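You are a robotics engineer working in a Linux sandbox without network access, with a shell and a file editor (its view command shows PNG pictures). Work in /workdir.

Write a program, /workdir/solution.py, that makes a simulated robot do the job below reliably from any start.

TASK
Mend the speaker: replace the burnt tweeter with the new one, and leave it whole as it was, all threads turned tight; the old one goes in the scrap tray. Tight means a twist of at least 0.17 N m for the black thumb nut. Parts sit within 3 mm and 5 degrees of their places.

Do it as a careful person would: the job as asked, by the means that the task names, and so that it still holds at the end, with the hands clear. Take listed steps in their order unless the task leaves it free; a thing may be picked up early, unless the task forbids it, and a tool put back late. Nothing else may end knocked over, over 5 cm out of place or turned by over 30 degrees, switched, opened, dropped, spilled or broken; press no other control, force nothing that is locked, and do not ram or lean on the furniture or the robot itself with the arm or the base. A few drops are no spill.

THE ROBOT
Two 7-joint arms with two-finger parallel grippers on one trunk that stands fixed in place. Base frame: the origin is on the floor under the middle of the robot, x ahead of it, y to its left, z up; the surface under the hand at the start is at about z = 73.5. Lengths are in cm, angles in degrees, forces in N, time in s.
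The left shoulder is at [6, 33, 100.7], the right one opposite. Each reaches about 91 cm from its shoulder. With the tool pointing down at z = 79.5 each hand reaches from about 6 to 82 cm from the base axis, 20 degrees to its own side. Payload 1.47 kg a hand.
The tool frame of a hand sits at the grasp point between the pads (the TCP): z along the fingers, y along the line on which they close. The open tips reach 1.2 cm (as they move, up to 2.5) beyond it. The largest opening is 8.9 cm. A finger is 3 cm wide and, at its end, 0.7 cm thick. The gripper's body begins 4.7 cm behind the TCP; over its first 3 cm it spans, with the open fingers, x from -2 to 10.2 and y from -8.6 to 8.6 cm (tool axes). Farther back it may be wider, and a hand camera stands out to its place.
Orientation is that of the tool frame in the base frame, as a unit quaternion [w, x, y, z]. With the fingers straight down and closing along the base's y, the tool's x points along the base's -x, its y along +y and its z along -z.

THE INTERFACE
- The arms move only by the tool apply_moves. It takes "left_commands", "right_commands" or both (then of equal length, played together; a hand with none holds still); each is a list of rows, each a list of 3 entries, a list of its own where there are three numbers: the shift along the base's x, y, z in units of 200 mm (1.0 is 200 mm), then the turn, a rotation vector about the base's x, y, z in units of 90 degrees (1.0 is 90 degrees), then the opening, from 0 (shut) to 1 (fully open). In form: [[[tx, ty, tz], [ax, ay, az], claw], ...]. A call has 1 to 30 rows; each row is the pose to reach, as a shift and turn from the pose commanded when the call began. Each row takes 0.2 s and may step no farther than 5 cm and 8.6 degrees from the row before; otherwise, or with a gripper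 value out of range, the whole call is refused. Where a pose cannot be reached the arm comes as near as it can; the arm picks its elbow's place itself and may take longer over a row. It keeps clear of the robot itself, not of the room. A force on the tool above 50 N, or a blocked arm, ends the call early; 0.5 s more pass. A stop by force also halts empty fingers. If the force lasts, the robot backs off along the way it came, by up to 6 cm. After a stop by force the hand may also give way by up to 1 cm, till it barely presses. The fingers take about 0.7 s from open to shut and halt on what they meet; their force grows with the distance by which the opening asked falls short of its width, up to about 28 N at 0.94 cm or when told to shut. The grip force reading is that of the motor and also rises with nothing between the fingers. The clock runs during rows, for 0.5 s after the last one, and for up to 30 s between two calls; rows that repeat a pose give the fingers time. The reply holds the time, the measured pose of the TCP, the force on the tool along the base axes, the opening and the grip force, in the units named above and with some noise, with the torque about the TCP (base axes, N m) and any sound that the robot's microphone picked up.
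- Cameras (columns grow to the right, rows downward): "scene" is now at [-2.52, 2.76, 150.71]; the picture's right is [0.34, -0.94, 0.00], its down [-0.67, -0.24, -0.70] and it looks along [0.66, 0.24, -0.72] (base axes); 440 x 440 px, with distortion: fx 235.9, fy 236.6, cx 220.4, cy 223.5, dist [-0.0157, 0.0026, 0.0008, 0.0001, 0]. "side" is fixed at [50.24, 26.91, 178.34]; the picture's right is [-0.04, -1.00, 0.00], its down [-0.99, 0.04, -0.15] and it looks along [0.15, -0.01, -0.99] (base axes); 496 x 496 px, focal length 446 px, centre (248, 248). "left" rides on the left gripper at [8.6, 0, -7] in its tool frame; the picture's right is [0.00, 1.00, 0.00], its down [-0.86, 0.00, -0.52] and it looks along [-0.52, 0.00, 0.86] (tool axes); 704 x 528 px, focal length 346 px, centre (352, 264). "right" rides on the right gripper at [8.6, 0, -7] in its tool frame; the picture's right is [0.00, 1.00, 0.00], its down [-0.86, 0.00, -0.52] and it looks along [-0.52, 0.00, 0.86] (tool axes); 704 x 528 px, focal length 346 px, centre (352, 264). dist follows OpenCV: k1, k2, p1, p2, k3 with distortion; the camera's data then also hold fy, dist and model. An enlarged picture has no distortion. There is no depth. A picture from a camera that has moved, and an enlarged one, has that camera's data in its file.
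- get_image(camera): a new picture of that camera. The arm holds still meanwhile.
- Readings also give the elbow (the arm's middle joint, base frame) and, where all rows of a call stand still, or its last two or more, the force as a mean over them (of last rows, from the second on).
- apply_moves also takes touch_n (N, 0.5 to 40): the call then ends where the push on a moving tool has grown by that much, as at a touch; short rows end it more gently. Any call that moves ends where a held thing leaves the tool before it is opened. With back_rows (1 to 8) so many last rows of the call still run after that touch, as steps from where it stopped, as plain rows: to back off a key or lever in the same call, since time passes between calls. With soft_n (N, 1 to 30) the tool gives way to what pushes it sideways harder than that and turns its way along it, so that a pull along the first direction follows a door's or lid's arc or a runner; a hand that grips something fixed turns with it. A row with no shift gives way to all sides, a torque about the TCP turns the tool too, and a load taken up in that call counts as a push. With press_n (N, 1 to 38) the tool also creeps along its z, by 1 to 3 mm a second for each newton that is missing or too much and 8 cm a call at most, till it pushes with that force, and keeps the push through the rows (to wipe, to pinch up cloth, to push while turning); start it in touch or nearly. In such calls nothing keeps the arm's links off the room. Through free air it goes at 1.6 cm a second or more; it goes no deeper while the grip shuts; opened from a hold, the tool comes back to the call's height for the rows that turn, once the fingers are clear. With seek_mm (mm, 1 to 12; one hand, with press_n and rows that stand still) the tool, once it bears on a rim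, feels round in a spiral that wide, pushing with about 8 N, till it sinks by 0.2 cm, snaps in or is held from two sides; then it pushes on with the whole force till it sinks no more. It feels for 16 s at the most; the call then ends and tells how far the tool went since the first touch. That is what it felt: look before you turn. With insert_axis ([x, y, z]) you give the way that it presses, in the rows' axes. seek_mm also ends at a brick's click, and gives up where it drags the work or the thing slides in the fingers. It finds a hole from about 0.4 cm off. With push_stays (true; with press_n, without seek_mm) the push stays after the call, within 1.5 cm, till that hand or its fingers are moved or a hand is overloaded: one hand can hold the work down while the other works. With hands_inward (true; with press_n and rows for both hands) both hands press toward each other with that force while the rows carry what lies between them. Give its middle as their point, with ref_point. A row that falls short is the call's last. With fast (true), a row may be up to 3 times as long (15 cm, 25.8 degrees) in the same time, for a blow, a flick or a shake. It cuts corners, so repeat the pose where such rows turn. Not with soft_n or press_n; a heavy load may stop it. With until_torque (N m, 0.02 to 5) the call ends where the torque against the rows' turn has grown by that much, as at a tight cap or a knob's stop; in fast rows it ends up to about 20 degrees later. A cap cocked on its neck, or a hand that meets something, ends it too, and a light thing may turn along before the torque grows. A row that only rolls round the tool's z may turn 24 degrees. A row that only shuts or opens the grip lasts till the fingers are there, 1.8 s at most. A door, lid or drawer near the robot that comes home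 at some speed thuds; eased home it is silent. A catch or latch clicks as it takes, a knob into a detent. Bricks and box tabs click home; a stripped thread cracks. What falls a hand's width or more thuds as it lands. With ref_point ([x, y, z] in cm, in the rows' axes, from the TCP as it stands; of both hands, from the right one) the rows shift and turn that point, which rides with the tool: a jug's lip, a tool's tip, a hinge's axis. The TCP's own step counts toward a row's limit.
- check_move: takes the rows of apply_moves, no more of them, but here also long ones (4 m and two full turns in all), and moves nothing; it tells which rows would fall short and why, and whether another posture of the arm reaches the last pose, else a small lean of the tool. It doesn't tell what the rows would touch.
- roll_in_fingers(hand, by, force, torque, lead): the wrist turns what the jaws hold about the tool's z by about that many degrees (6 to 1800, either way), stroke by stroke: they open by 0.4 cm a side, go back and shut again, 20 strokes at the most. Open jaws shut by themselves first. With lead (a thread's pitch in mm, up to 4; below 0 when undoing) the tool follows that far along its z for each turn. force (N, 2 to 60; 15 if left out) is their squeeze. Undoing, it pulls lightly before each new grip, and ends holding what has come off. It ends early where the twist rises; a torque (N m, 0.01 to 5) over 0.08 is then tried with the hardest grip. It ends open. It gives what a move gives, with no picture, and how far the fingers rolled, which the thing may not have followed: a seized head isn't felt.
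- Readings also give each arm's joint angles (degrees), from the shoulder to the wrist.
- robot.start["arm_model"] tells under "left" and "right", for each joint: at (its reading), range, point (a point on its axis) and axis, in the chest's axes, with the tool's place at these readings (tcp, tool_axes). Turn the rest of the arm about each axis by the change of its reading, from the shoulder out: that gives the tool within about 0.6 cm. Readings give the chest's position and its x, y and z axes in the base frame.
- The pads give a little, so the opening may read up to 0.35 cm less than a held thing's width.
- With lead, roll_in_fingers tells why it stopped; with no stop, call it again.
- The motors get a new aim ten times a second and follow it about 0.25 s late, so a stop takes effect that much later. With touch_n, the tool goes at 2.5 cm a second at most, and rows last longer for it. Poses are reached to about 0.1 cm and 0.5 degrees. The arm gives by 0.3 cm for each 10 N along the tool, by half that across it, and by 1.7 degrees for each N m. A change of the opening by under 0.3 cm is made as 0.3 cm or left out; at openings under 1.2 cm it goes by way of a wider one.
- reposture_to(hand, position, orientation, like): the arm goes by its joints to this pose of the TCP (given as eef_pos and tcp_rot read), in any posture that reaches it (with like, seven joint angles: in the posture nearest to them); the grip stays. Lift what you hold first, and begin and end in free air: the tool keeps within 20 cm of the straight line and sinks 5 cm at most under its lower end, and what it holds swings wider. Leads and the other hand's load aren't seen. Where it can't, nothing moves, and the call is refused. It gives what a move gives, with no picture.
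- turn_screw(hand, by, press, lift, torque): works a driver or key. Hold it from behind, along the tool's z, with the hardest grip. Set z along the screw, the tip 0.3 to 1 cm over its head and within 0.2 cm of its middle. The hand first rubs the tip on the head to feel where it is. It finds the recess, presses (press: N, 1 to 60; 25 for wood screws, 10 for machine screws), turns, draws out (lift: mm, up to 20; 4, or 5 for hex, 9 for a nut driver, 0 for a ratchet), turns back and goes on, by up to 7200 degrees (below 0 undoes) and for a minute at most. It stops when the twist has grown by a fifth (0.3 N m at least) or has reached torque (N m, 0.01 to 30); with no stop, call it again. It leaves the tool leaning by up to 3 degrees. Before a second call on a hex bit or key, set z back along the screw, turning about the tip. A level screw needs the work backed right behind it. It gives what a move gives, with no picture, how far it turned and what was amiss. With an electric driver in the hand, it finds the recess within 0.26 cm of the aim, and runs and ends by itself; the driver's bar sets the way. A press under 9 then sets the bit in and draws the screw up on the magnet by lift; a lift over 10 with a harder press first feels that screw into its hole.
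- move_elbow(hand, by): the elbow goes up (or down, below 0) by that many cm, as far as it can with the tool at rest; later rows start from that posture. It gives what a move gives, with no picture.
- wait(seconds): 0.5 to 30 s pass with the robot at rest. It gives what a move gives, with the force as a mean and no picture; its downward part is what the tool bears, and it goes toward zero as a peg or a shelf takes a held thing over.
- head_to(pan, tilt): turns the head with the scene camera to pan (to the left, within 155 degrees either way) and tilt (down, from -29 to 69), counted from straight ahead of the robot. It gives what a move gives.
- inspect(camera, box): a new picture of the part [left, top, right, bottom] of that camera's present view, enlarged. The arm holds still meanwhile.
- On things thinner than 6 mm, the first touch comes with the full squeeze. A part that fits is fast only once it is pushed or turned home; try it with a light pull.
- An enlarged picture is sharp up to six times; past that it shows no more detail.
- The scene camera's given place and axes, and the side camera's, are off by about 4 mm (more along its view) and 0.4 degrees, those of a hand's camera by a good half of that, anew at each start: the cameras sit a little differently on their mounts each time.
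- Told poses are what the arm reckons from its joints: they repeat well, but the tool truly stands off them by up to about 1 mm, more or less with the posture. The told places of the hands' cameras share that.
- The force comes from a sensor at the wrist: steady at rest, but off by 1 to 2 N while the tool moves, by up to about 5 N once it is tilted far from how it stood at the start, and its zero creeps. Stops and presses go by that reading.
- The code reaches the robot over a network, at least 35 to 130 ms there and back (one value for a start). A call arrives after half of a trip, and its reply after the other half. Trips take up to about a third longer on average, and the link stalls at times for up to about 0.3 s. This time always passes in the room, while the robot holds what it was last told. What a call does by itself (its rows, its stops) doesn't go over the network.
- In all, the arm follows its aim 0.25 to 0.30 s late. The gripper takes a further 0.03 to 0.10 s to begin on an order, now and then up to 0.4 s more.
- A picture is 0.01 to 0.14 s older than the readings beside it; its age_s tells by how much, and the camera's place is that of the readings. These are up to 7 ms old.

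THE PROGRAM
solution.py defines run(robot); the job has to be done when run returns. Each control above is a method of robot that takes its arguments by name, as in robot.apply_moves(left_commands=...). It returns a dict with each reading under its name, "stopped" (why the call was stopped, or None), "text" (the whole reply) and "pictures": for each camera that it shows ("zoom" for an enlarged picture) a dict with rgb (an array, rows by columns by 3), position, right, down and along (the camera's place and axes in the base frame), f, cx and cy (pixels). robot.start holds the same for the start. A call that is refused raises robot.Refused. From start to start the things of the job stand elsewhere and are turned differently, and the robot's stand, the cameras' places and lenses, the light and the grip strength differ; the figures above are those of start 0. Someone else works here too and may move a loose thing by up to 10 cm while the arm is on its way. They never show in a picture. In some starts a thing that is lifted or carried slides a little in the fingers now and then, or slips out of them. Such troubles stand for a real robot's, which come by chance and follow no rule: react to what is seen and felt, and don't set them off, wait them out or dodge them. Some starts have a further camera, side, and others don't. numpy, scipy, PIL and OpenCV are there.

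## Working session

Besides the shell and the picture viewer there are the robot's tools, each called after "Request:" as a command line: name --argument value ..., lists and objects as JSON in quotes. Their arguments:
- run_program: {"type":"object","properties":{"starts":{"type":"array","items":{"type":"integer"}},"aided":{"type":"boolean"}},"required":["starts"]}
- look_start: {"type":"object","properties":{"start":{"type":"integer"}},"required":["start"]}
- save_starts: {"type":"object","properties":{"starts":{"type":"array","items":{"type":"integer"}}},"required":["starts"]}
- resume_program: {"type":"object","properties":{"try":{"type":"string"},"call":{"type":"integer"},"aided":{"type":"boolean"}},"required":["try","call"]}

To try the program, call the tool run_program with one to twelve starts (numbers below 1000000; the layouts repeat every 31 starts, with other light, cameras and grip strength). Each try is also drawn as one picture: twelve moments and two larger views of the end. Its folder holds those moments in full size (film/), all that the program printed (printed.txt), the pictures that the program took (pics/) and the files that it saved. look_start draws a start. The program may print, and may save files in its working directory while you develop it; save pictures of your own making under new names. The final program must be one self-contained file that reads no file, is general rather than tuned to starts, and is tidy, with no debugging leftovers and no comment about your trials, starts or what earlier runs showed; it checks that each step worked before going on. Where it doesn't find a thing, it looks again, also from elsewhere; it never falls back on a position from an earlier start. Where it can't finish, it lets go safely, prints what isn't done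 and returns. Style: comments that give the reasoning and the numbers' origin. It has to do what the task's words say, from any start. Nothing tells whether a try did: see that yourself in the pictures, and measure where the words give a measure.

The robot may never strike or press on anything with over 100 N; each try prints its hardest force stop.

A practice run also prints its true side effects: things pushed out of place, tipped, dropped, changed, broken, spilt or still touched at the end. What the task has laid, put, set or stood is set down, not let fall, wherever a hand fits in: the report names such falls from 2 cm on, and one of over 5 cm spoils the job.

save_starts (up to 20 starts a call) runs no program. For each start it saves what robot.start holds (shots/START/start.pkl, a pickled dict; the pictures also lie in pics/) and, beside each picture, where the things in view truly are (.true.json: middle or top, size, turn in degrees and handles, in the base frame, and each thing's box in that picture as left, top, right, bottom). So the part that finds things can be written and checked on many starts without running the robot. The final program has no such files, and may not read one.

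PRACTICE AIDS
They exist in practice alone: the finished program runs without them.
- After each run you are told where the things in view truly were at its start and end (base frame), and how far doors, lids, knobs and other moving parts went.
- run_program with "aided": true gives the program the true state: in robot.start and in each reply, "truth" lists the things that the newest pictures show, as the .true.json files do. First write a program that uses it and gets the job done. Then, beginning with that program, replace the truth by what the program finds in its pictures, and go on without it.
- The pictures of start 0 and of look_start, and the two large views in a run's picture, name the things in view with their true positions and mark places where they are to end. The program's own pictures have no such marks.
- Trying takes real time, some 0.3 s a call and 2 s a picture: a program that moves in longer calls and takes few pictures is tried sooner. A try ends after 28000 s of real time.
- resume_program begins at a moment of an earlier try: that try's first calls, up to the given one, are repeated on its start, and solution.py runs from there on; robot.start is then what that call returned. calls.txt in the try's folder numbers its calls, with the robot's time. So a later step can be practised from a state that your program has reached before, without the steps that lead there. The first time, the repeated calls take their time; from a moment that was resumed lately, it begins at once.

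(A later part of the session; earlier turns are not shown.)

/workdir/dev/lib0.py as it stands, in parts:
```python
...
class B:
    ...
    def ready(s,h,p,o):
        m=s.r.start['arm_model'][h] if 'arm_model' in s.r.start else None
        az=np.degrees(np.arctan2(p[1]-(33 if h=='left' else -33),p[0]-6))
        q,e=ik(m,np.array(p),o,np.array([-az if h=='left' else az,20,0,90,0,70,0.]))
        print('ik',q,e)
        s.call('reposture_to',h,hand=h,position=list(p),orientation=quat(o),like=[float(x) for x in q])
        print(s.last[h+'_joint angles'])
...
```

```bash
cd /workdir; cat > dev/p1_geom.py <<'E'
import cv2
import numpy as np
from scipy.optimize import least_squares
from scipy.spatial.transform import Rotation

# ----------------------------------------------------------------------------------------------
# Poses: 4 x 4 matrices, lengths in cm, angles in degrees
# ----------------------------------------------------------------------------------------------


def pose(position=(0, 0, 0), turn=(0, 0, 0)):
    """A pose from a position and a rotation vector."""
    m = np.eye(4)
    m[:3, :3] = Rotation.from_rotvec(turn, degrees=True).as_matrix()
    m[:3, 3] = position
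    return m


def upright(position, yaw=0.0):
    return pose(position, (0, 0, yaw))


def shifted(m, by):
    return pose(by) @ m


def apply(m, points):
    return np.asarray(points, float) @ m[:3, :3].T + m[:3, 3]


def turn_of(m):
    return Rotation.from_matrix(m[:3, :3]).as_rotvec(degrees=True)


def wrap(angle, period=360.0):
    return (angle + period / 2) % period - period / 2


def heading(vector):
    return float(np.degrees(np.arctan2(vector[1], vector[0])))


def yaw_of(m):
    return heading(m[:3, 0])


def lean_of(m):
    """The angle between a part's own z and the vertical."""
    return float(np.degrees(np.arccos(np.clip(m[2, 2], -1, 1))))


def gap(a, b):
    """The level distance between two points."""
    return float(np.hypot(a[0] - b[0], a[1] - b[1]))


inverse = np.linalg.inv
E
cat > dev/p3_vision.py <<'E'
# ----------------------------------------------------------------------------------------------
# Seeing: a part is found by its edges, which keep their place whatever the light and colour cast
# ----------------------------------------------------------------------------------------------


class View:
    """One picture of a hand camera. mount is the correction of the told camera pose."""

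    def __init__(self, picture, mount):
        self.told = np.eye(4)
        axes = np.column_stack([picture["right"], picture["down"], picture["along"]])
        self.told[:3, :3] = Rotation.from_matrix(axes).as_matrix()
        self.told[:3, 3] = picture["position"]
        self.camera = self.told @ mount
        self.focal = np.array([picture["f"], picture.get("fy", picture["f"])], float)
        # The told centre counts from the picture's corner, arrays from the first pixel's middle.
        self.centre = np.array([picture["cx"], picture["cy"]], float) - 0.5
        self.dist = picture.get("dist")
        self.rgb = np.asarray(picture["rgb"], np.float32)
        # On a root scale an edge between two dark faces counts nearly as one between light ones.
        self.tone = cv2.GaussianBlur(np.sqrt(self.rgb + 12.0), (0, 0), 0.9)
        self.clear = np.ones(self.rgb.shape[:2], np.uint8)

    def project(self, points, camera=None):
        p = apply(inverse(self.camera if camera is None else camera), points)
        q = p[..., :2] / np.maximum(p[..., 2:], 0.5)
        if self.dist is not None:
            k1, k2, p1, p2, k3 = self.dist
            x, y = np.clip(q[..., 0], -2, 2), np.clip(q[..., 1], -2, 2)
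            r2 = x * x + y * y
            radial = 1 + r2 * (k1 + r2 * (k2 + r2 * k3))
            q = np.stack([x * radial + 2 * p1 * x * y + p2 * (r2 + 2 * x * x),
                          y * radial + 2 * p2 * x * y + p1 * (r2 + 2 * y * y)], -1)
        return q * self.focal + self.centre

    def hide(self, corners):
        """Leaves out what a convex body with these corners covers."""
        hull = cv2.convexHull(np.clip(self.project(corners), -9000, 9000).astype(np.int32))
        cv2.fillConvexPoly(self.clear, hull, 0)

    def shows(self, pixels):
        rows, columns = self.clear.shape
        u, v = np.moveaxis(np.round(np.clip(pixels, -9000, 9000)).astype(int), -1, 0)
        inside = (u >= 3) & (u < columns - 3) & (v >= 3) & (v < rows - 3)
        return inside & (self.clear[np.clip(v, 0, rows - 1), np.clip(u, 0, columns - 1)] > 0)

    def sample(self, image, pixels):
        return cv2.remap(image, pixels.astype(np.float32), None, cv2.INTER_LINEAR,
                         borderMode=cv2.BORDER_REPLICATE)

    def colour(self, points):
        """The median colour at those of the points that show, or None."""
        pixels = self.project(points)
        pixels = pixels[self.shows(pixels)]
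        return np.median(self.sample(self.rgb, pixels[None])[0], 0) if len(pixels) > 2 else None

    def pixel_size(self, point):
        """How many cm a pixel spans at a point."""
        return max(apply(inverse(self.camera), point)[2], 3.0) / self.focal[0]


def level_grid(low, high, step, z):
    x, y = np.meshgrid(np.arange(low[0], high[0], step), np.arange(low[1], high[1], step))
    return np.stack([x, y, np.full_like(x, z)], -1)


def edge_field(view, grid):
    """Redraws the view from straight above and gives each cell's edge as a doubled-angle vector.

    Doubling the angle makes dark-to-light and light-to-dark the same edge. The length saturates,
    so that a faint edge all round a part outweighs a strong one along a piece of it.
    """
    pixels = view.project(grid)
    flat = cv2.GaussianBlur(view.sample(view.tone, pixels), (0, 0), 0.8)
    gx, gy = (cv2.Sobel(flat, cv2.CV_32F, dx, 1 - dx) / 8 for dx in (1, 0))
    field = np.stack([(gx * gx - gy * gy).sum(-1), (2 * gx * gy).sum(-1)], -1)
    field /= (gx * gx + gy * gy).sum(-1, keepdims=True) + 0.12 ** 2
    return field * view.shows(pixels)[..., None].astype(np.float32)


def search(view, edges, z, near, radius, yaws=(0.0,), count=4):
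    """The best few upright poses, origin at height z, of the part with these edges."""
    edges = edges[edges[:, 6] == 0]
    top = np.median(edges[:, 2])
    edges = edges[np.abs(edges[:, 2] - top) < 0.35]
    size = np.hypot(edges[:, 0], edges[:, 1]).max()
    step = max(view.pixel_size([near[0], near[1], z + top]), size / 55, radius / 330)
    half = int(size / step) + 2
    near = np.asarray(near[:2], float)
    border = radius + half * step
    grid = level_grid(near - border, near + border, step, z + top)
    field = edge_field(view, grid)
    best = best_yaw = None
    for yaw in yaws:
        turned = upright((0, 0, 0), yaw)
        cells = np.round(apply(turned, edges[:, :3])[:, :2] / step).astype(int) + half
        angle = 2 * np.arctan2(*apply(turned, edges[:, 3:6])[:, 1::-1].T)
        pattern = np.zeros((2 * half + 1, 2 * half + 1, 2), np.float32)
        np.add.at(pattern, (cells[:, 1], cells[:, 0]), np.c_[np.cos(angle), np.sin(angle)])
        score = cv2.matchTemplate(field, pattern / len(edges), cv2.TM_CCORR)
        if best is None:
            best, best_yaw = score, np.full(score.shape, float(yaw))
        else:
            best_yaw[score > best] = yaw
            best = np.maximum(best, score)
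    found = []
    for _ in range(count):
        _, score, _, (column, row) = cv2.minMaxLoc(best)
        if score < 0.15:
            break
        x, y, _ = grid[row + half, column + half]
        found.append(upright((x, y, z), best_yaw[row, column]))
        cv2.circle(best, (column, row), max(2, int(0.25 * size / step)), -1.0, -1)
    return found


def match_edges(view, edges, at, span):
    """Looks across each visible model edge, span pixels either way, for the picture's edge.

    Returns the model points, the edge normals in the picture, the matched pixels and a weight
    from 0 (no edge there) to 1.
    """
    points = apply(at, edges[:, :3])
    outward = edges[:, 3:6] @ at[:3, :3].T
    ray = view.camera[:3, 3] - points
    facing = (ray * outward).sum(1) / np.linalg.norm(ray, axis=1)
    pixels = view.project(points)
    keep = view.shows(pixels) & ((edges[:, 6] == 0) | (facing > 0.12))
    edges, points, outward, pixels = edges[keep], points[keep], outward[keep], pixels[keep]
    if not len(edges):
        return np.zeros((0, 3)), pixels, pixels, np.zeros(0)
    along = view.project(points + 0.01 * np.cross(at[:3, 2], outward)) - pixels
    along /= np.linalg.norm(along, axis=1, keepdims=True) + 1e-9
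    across = np.c_[along[:, 1], -along[:, 0]]
    offsets = np.arange(-span - 1, span + 1.01, 0.5)
    line = pixels[:, None] + offsets[None, :, None] * across[:, None]
    profile = sum(view.sample(view.tone, line + k * along[:, None]) for k in (-1, 0, 1)) / 3
    slope = np.linalg.norm(profile[:, 2:] - profile[:, :-2], axis=-1)
    left, middle, right = slope[:, :-2], slope[:, 1:-1], slope[:, 2:]
    offsets = offsets[2:-2]
    strength = middle ** 2 / (middle ** 2 + 0.15 ** 2)
    merit = (middle >= left) & (middle > right)
    merit = merit * strength * middle ** 0.25 * np.exp(-0.5 * (offsets / (0.7 * span)) ** 2)
    pick = (np.arange(len(edges)), merit.argmax(1))
    bend = np.minimum(left[pick] - 2 * middle[pick] + right[pick], -1e-6)
    offset = offsets[pick[1]] + np.clip(0.25 * (left[pick] - right[pick]) / bend, -0.25, 0.25)
    weight = np.where(merit[pick] > 0, strength[pick], 0.0)
    return edges[:, :3], across, pixels + offset[:, None] * across, weight


def misfit(view, matches, at, camera=None):
    points, across, pixels, weight = matches
    return ((view.project(apply(at, points), camera) - pixels) * across).sum(1) * np.sqrt(weight)


# Which of (x, y, z, turn about x, y, z) a fit may change, in the part's own axes.
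SLIDE, SLIDE_AND_TURN = (0, 1), (0, 1, 5)
ANY_BUT_TURN, ANY = (0, 1, 2, 3, 4), (0, 1, 2, 3, 4, 5)


def fit(view, edges, at, free, span=4.0):
    """Draws the model onto the picture's edges. Returns the pose and the share of edges met."""
    def changed(values):
        full = np.zeros(6)
        full[list(free)] = values
        return at @ pose(full[:3], 10 * full[3:])

    for reach in (span, max(span / 2, 2.0), 2.0):
        matches = match_edges(view, edges, at, reach)
        if matches[3].sum() < 10:
            return at, 0.0
        # The small pull toward the start keeps what the edges don't tell from running off.
        result = least_squares(lambda v: np.r_[misfit(view, matches, changed(v)), 0.3 * v],
                               np.zeros(len(free)), loss="cauchy", f_scale=reach / 4, max_nfev=15)
        at = changed(result.x)
    matches = match_edges(view, edges, at, 2.0)
    points, across, pixels, weight = matches
    off = ((view.project(apply(at, points)) - pixels) * across).sum(1)
    # Edges that are out of sight count as missed once over a third of them is.
    seen = max(len(weight), 0.65 * (edges[:, 6] == 0).sum())
    return at, float((weight * (np.abs(off) < 1.0)).sum() / seen)
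E
cat > dev/shapes.py <<'E'
def outline(half_x, half_y, corner, z, spacing, centre=(0, 0), foot=False):
    """Points on a level rectangle with round corners: x, y, z, the outward normal, and a flag.

    foot marks the lower edge of a wall, which shows only where the wall faces the camera.
    """
    rows = []
    for quarter, (sx, sy) in enumerate([(1, 1), (-1, 1), (-1, -1), (1, -1)]):
        hub = np.array([sx * (half_x - corner), sy * (half_y - corner)])
        count = max(2, round(np.pi / 2 * corner / spacing))
        for angle in (quarter + (np.arange(count) + 0.5) / count) * np.pi / 2:
            normal = np.array([np.cos(angle), np.sin(angle)])
            rows.append([*(hub + corner * normal), *normal])
        normal = np.round([-np.sin(quarter * np.pi / 2), np.cos(quarter * np.pi / 2)])
        length = 2 * ((half_y if quarter % 2 else half_x) - corner)
        count = round(length / spacing)
        for way in (np.arange(count) + 0.5) / max(count, 1) * length:
            point = hub + corner * normal + way * np.array([-normal[1], normal[0]])
            rows.append([*point, *normal])
    return np.array([[x + centre[0], y + centre[1], z, nx, ny, 0, foot] for x, y, nx, ny in rows])


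def ring(radius, z, spacing, centre=(0, 0), foot=False):
    return outline(radius, radius, radius, z, spacing, centre, foot)
E
cat > dev/t1.py <<'E'
import sys,pickle,glob
for f in ['p1_geom','shapes','p3_vision']: exec(open(f'dev/{f}.py').read())
np.set_printoptions(precision=3,suppress=True,linewidth=200)
def load(pat): return pickle.load(open(glob.glob('runs/'+pat+'*')[0],'rb'))
def rect(v,at,z,hx,hy,res):
    g=level_grid((-hx,-hy),(hx,hy),res,z); return v.sample(v.rgb,v.project(apply(at,g)))
if __name__=='__main__':
    at=upright((71.5,22.3,81),-8)
    outs=[]
    for pat,z in [('009*/p008',0),('009*/p035',0)]:
        v=View(load(pat)['pic'],np.eye(4))
        im=rect(v,at@pose((0,-6.8,0)),z,10,15,0.03).astype(np.uint8)
        for k in range(-15,16): cv2.line(im,(0,int((k+15)/.03)),(12 if k%5 else 30,int((k+15)/.03)),(255,255,0),1)
        outs.append(im)
    cv2.imwrite('pics/a.png',np.hstack(outs)[...,::-1])
    print([t for t in load('009*/p008')['truth'] if t['name']=='leaflet'],[t for t in load('009*/p007')['truth'] if t['name']=='leaflet'])
    for f in sorted(glob.glob('runs/0*/p0*.pkl')):
        l=[t for t in pickle.load(open(f,'rb'))['truth'] if t['name']=='leaflet']
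        if l: print(f,l); break
E
python3 dev/t1.py
```

```text
[{'name': 'leaflet', 'centre': [98.6, 39.5, 86.8], 'size': [42.0, 19.3, 26.5], 'yaw': -83.0, 'tilt': 0, 'foot_top_z': [73.5, 100.0]}] [{'name': 'leaflet', 'centre': [98.6, 39.5, 86.8], 'size': [42.0, 19.3, 26.5], 'yaw': -83.0, 'tilt': 0, 'foot_top_z': [73.5, 100.0]}]
runs/009_start30/p004_plate.pkl [{'name': 'leaflet', 'centre': [98.6, 39.5, 86.8], 'size': [42.0, 19.3, 26.5], 'yaw': -83.0, 'tilt': 0, 'foot_top_z': [73.5, 100.0]}]
```

View /workdir/pics/a.png

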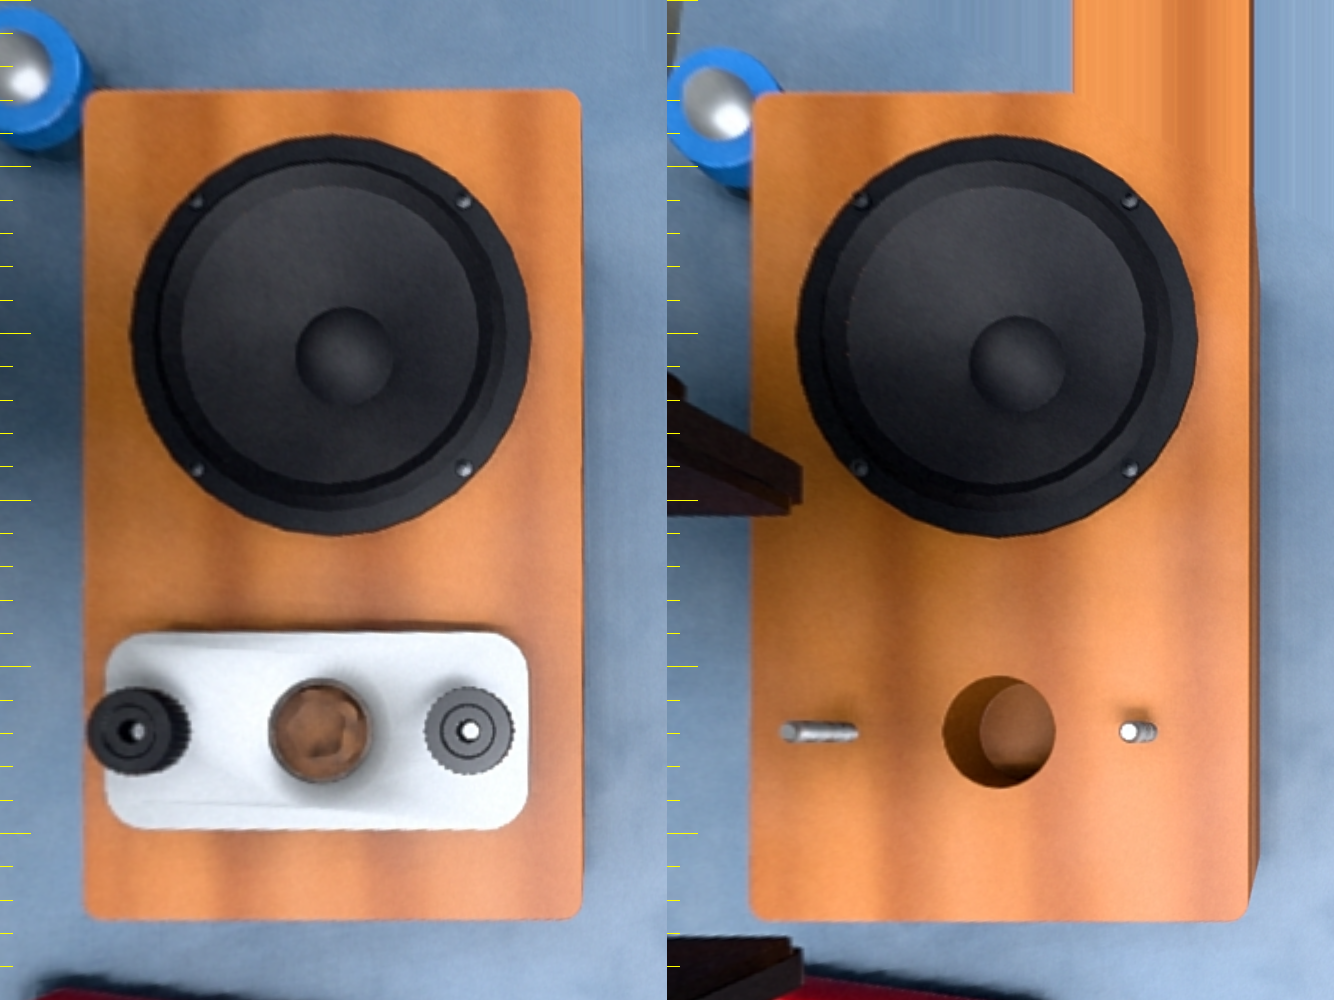

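```bash
cd /workdir; ls; ls dev runs; cat dev/p1_geom.py dev/shapes.py dev/p3_vision.py dev/t1.py
```

```text
dev
mont.py
pics
reach.py
runs
shots
solution.py
start0
summ.py
dev:
e1.py
e2.py
e3.py
e4.py
e5.py
e6.py
e7.py
lib0.py
mont.py
p1_geom.py
p3_vision.py
pm.py
shapes.py
t1.py

runs:
003_start0
004_start1
005_start1
006_start1
007_start1
008_start1
009_start30
010_start30
011_start30
import cv2
import numpy as np
from scipy.optimize import least_squares
from scipy.spatial.transform import Rotation

# ----------------------------------------------------------------------------------------------
# Poses: 4 x 4 matrices, lengths in cm, angles in degrees
# ----------------------------------------------------------------------------------------------


def pose(position=(0, 0, 0), turn=(0, 0, 0)):
    """A pose from a position and a rotation vector."""
    m = np.eye(4)
    m[:3, :3] = Rotation.from_rotvec(turn, degrees=True).as_matrix()
    m[:3, 3] = position
    return m


def upright(position, yaw=0.0):
    return pose(position, (0, 0, yaw))


def shifted(m, by):
    return pose(by) @ m


def apply(m, points):
    return np.asarray(points, float) @ m[:3, :3].T + m[:3, 3]


def turn_of(m):
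    return Rotation.from_matrix(m[:3, :3]).as_rotvec(degrees=True)


def wrap(angle, period=360.0):
    return (angle + period / 2) % period - period / 2


def heading(vector):
    return float(np.degrees(np.arctan2(vector[1], vector[0])))


def yaw_of(m):
    return heading(m[:3, 0])


def lean_of(m):
    """The angle between a part's own z and the vertical."""
    return float(np.degrees(np.arccos(np.clip(m[2, 2], -1, 1))))


def gap(a, b):
    """The level distance between two points."""
    return float(np.hypot(a[0] - b[0], a[1] - b[1]))


inverse = np.linalg.inv
def outline(half_x, half_y, corner, z, spacing, centre=(0, 0), foot=False):
    """Points on a level rectangle with round corners: x, y, z, the outward normal, and a flag.

    foot marks the lower edge of a wall, which shows only where the wall faces the camera.
    """
    rows = []
    for quarter, (sx, sy) in enumerate([(1, 1), (-1, 1), (-1, -1), (1, -1)]):
        hub = np.array([sx * (half_x - corner), sy * (half_y - corner)])
        count = max(2, round(np.pi / 2 * corner / spacing))
        for angle in (quarter + (np.arange(count) + 0.5) / count) * np.pi / 2:
            normal = np.array([np.cos(angle), np.sin(angle)])
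            rows.append([*(hub + corner * normal), *normal])
        normal = np.round([-np.sin(quarter * np.pi / 2), np.cos(quarter * np.pi / 2)])
        length = 2 * ((half_y if quarter % 2 else half_x) - corner)
        count = round(length / spacing)
        for way in (np.arange(count) + 0.5) / max(count, 1) * length:
            point = hub + corner * normal + way * np.array([-normal[1], normal[0]])
            rows.append([*point, *normal])
    return np.array([[x + centre[0], y + centre[1], z, nx, ny, 0, foot] for x, y, nx, ny in rows])


def ring(radius, z, spacing, centre=(0, 0), foot=False):
    return outline(radius, radius, radius, z, spacing, centre, foot)
# ----------------------------------------------------------------------------------------------
# Seeing: a part is found by its edges, which keep their place whatever the light and colour cast
# ----------------------------------------------------------------------------------------------


class View:
    """One picture of a hand camera. mount is the correction of the told camera pose."""

    def __init__(self, picture, mount):
        self.told = np.eye(4)
        axes = np.column_stack([picture["right"], picture["down"], picture["along"]])
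        self.told[:3, :3] = Rotation.from_matrix(axes).as_matrix()
        self.told[:3, 3] = picture["position"]
        self.camera = self.told @ mount
        self.focal = np.array([picture["f"], picture.get("fy", picture["f"])], float)
        # The told centre counts from the picture's corner, arrays from the first pixel's middle.
        self.centre = np.array([picture["cx"], picture["cy"]], float) - 0.5
        self.dist = picture.get("dist")
        self.rgb = np.asarray(picture["rgb"], np.float32)
        # On a root scale an edge between two dark faces counts nearly as one between light ones.
        self.tone = cv2.GaussianBlur(np.sqrt(self.rgb + 12.0), (0, 0), 0.9)
        self.clear = np.ones(self.rgb.shape[:2], np.uint8)

    def project(self, points, camera=None):
        p = apply(inverse(self.camera if camera is None else camera), points)
        q = p[..., :2] / np.maximum(p[..., 2:], 0.5)
        if self.dist is not None:
            k1, k2, p1, p2, k3 = self.dist
            x, y = np.clip(q[..., 0], -2, 2), np.clip(q[..., 1], -2, 2)
            r2 = x * x + y * y
            radial = 1 + r2 * (k1 + r2 * (k2 + r2 * k3))
            q = np.stack([x * radial + 2 * p1 * x * y + p2 * (r2 + 2 * x * x),
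                          y * radial + 2 * p2 * x * y + p1 * (r2 + 2 * y * y)], -1)
        return q * self.focal + self.centre

    def hide(self, corners):
        """Leaves out what a convex body with these corners covers."""
        hull = cv2.convexHull(np.clip(self.project(corners), -9000, 9000).astype(np.int32))
        cv2.fillConvexPoly(self.clear, hull, 0)

    def shows(self, pixels):
        rows, columns = self.clear.shape
        u, v = np.moveaxis(np.round(np.clip(pixels, -9000, 9000)).astype(int), -1, 0)
        inside = (u >= 3) & (u < columns - 3) & (v >= 3) & (v < rows - 3)
        return inside & (self.clear[np.clip(v, 0, rows - 1), np.clip(u, 0, columns - 1)] > 0)

    def sample(self, image, pixels):
        return cv2.remap(image, pixels.astype(np.float32), None, cv2.INTER_LINEAR,
                         borderMode=cv2.BORDER_REPLICATE)

    def colour(self, points):
        """The median colour at those of the points that show, or None."""
        pixels = self.project(points)
        pixels = pixels[self.shows(pixels)]
        return np.median(self.sample(self.rgb, pixels[None])[0], 0) if len(pixels) > 2 else None

    def pixel_size(self, point):
        """How many cm a pixel spans at a point."""
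        return max(apply(inverse(self.camera), point)[2], 3.0) / self.focal[0]


def level_grid(low, high, step, z):
    x, y = np.meshgrid(np.arange(low[0], high[0], step), np.arange(low[1], high[1], step))
    return np.stack([x, y, np.full_like(x, z)], -1)


def edge_field(view, grid):
    """Redraws the view from straight above and gives each cell's edge as a doubled-angle vector.

    Doubling the angle makes dark-to-light and light-to-dark the same edge. The length saturates,
    so that a faint edge all round a part outweighs a strong one along a piece of it.
    """
    pixels = view.project(grid)
    flat = cv2.GaussianBlur(view.sample(view.tone, pixels), (0, 0), 0.8)
    gx, gy = (cv2.Sobel(flat, cv2.CV_32F, dx, 1 - dx) / 8 for dx in (1, 0))
    field = np.stack([(gx * gx - gy * gy).sum(-1), (2 * gx * gy).sum(-1)], -1)
    field /= (gx * gx + gy * gy).sum(-1, keepdims=True) + 0.12 ** 2
    return field * view.shows(pixels)[..., None].astype(np.float32)


def search(view, edges, z, near, radius, yaws=(0.0,), count=4):
    """The best few upright poses, origin at height z, of the part with these edges."""
    edges = edges[edges[:, 6] == 0]
    top = np.median(edges[:, 2])
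    edges = edges[np.abs(edges[:, 2] - top) < 0.35]
    size = np.hypot(edges[:, 0], edges[:, 1]).max()
    step = max(view.pixel_size([near[0], near[1], z + top]), size / 55, radius / 330)
    half = int(size / step) + 2
    near = np.asarray(near[:2], float)
    border = radius + half * step
    grid = level_grid(near - border, near + border, step, z + top)
    field = edge_field(view, grid)
    best = best_yaw = None
    for yaw in yaws:
        turned = upright((0, 0, 0), yaw)
        cells = np.round(apply(turned, edges[:, :3])[:, :2] / step).astype(int) + half
        angle = 2 * np.arctan2(*apply(turned, edges[:, 3:6])[:, 1::-1].T)
        pattern = np.zeros((2 * half + 1, 2 * half + 1, 2), np.float32)
        np.add.at(pattern, (cells[:, 1], cells[:, 0]), np.c_[np.cos(angle), np.sin(angle)])
        score = cv2.matchTemplate(field, pattern / len(edges), cv2.TM_CCORR)
        if best is None:
            best, best_yaw = score, np.full(score.shape, float(yaw))
        else:
            best_yaw[score > best] = yaw
            best = np.maximum(best, score)
    found = []
    for _ in range(count):
        _, score, _, (column, row) = cv2.minMaxLoc(best)
        if score < 0.15:
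            break
        x, y, _ = grid[row + half, column + half]
        found.append(upright((x, y, z), best_yaw[row, column]))
        cv2.circle(best, (column, row), max(2, int(0.25 * size / step)), -1.0, -1)
    return found


def match_edges(view, edges, at, span):
    """Looks across each visible model edge, span pixels either way, for the picture's edge.

    Returns the model points, the edge normals in the picture, the matched pixels and a weight
    from 0 (no edge there) to 1.
    """
    points = apply(at, edges[:, :3])
    outward = edges[:, 3:6] @ at[:3, :3].T
    ray = view.camera[:3, 3] - points
    facing = (ray * outward).sum(1) / np.linalg.norm(ray, axis=1)
    pixels = view.project(points)
    keep = view.shows(pixels) & ((edges[:, 6] == 0) | (facing > 0.12))
    edges, points, outward, pixels = edges[keep], points[keep], outward[keep], pixels[keep]
    if not len(edges):
        return np.zeros((0, 3)), pixels, pixels, np.zeros(0)
    along = view.project(points + 0.01 * np.cross(at[:3, 2], outward)) - pixels
    along /= np.linalg.norm(along, axis=1, keepdims=True) + 1e-9
    across = np.c_[along[:, 1], -along[:, 0]]
    offsets = np.arange(-span - 1, span + 1.01, 0.5)
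    line = pixels[:, None] + offsets[None, :, None] * across[:, None]
    profile = sum(view.sample(view.tone, line + k * along[:, None]) for k in (-1, 0, 1)) / 3
    slope = np.linalg.norm(profile[:, 2:] - profile[:, :-2], axis=-1)
    left, middle, right = slope[:, :-2], slope[:, 1:-1], slope[:, 2:]
    offsets = offsets[2:-2]
    strength = middle ** 2 / (middle ** 2 + 0.15 ** 2)
    merit = (middle >= left) & (middle > right)
    merit = merit * strength * middle ** 0.25 * np.exp(-0.5 * (offsets / (0.7 * span)) ** 2)
    pick = (np.arange(len(edges)), merit.argmax(1))
    bend = np.minimum(left[pick] - 2 * middle[pick] + right[pick], -1e-6)
    offset = offsets[pick[1]] + np.clip(0.25 * (left[pick] - right[pick]) / bend, -0.25, 0.25)
    weight = np.where(merit[pick] > 0, strength[pick], 0.0)
    return edges[:, :3], across, pixels + offset[:, None] * across, weight


def misfit(view, matches, at, camera=None):
    points, across, pixels, weight = matches
    return ((view.project(apply(at, points), camera) - pixels) * across).sum(1) * np.sqrt(weight)


# Which of (x, y, z, turn about x, y, z) a fit may change, in the part's own axes.
SLIDE, SLIDE_AND_TURN = (0, 1), (0, 1, 5)
ANY_BUT_TURN, ANY = (0, 1, 2, 3, 4), (0, 1, 2, 3, 4, 5)


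def fit(view, edges, at, free, span=4.0):
    """Draws the model onto the picture's edges. Returns the pose and the share of edges met."""
    def changed(values):
        full = np.zeros(6)
        full[list(free)] = values
        return at @ pose(full[:3], 10 * full[3:])

    for reach in (span, max(span / 2, 2.0), 2.0):
        matches = match_edges(view, edges, at, reach)
        if matches[3].sum() < 10:
            return at, 0.0
        # The small pull toward the start keeps what the edges don't tell from running off.
        result = least_squares(lambda v: np.r_[misfit(view, matches, changed(v)), 0.3 * v],
                               np.zeros(len(free)), loss="cauchy", f_scale=reach / 4, max_nfev=15)
        at = changed(result.x)
    matches = match_edges(view, edges, at, 2.0)
    points, across, pixels, weight = matches
    off = ((view.project(apply(at, points)) - pixels) * across).sum(1)
    # Edges that are out of sight count as missed once over a third of them is.
    seen = max(len(weight), 0.65 * (edges[:, 6] == 0).sum())
    return at, float((weight * (np.abs(off) < 1.0)).sum() / seen)
import sys,pickle,glob
for f in ['p1_geom','shapes','p3_vision']: exec(open(f'dev/{f}.py').read())
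np.set_printoptions(precision=3,suppress=True,linewidth=200)
def load(pat): return pickle.load(open(glob.glob('runs/'+pat+'*')[0],'rb'))
def rect(v,at,z,hx,hy,res):
    g=level_grid((-hx,-hy),(hx,hy),res,z); return v.sample(v.rgb,v.project(apply(at,g)))
if __name__=='__main__':
    at=upright((71.5,22.3,81),-8)
    outs=[]
    for pat,z in [('009*/p008',0),('009*/p035',0)]:
        v=View(load(pat)['pic'],np.eye(4))
        im=rect(v,at@pose((0,-6.8,0)),z,10,15,0.03).astype(np.uint8)
        for k in range(-15,16): cv2.line(im,(0,int((k+15)/.03)),(12 if k%5 else 30,int((k+15)/.03)),(255,255,0),1)
        outs.append(im)
    cv2.imwrite('pics/a.png',np.hstack(outs)[...,::-1])
    print([t for t in load('009*/p008')['truth'] if t['name']=='leaflet'],[t for t in load('009*/p007')['truth'] if t['name']=='leaflet'])
    for f in sorted(glob.glob('runs/0*/p0*.pkl')):
        l=[t for t in pickle.load(open(f,'rb'))['truth'] if t['name']=='leaflet']
        if l: print(f,l); break
```

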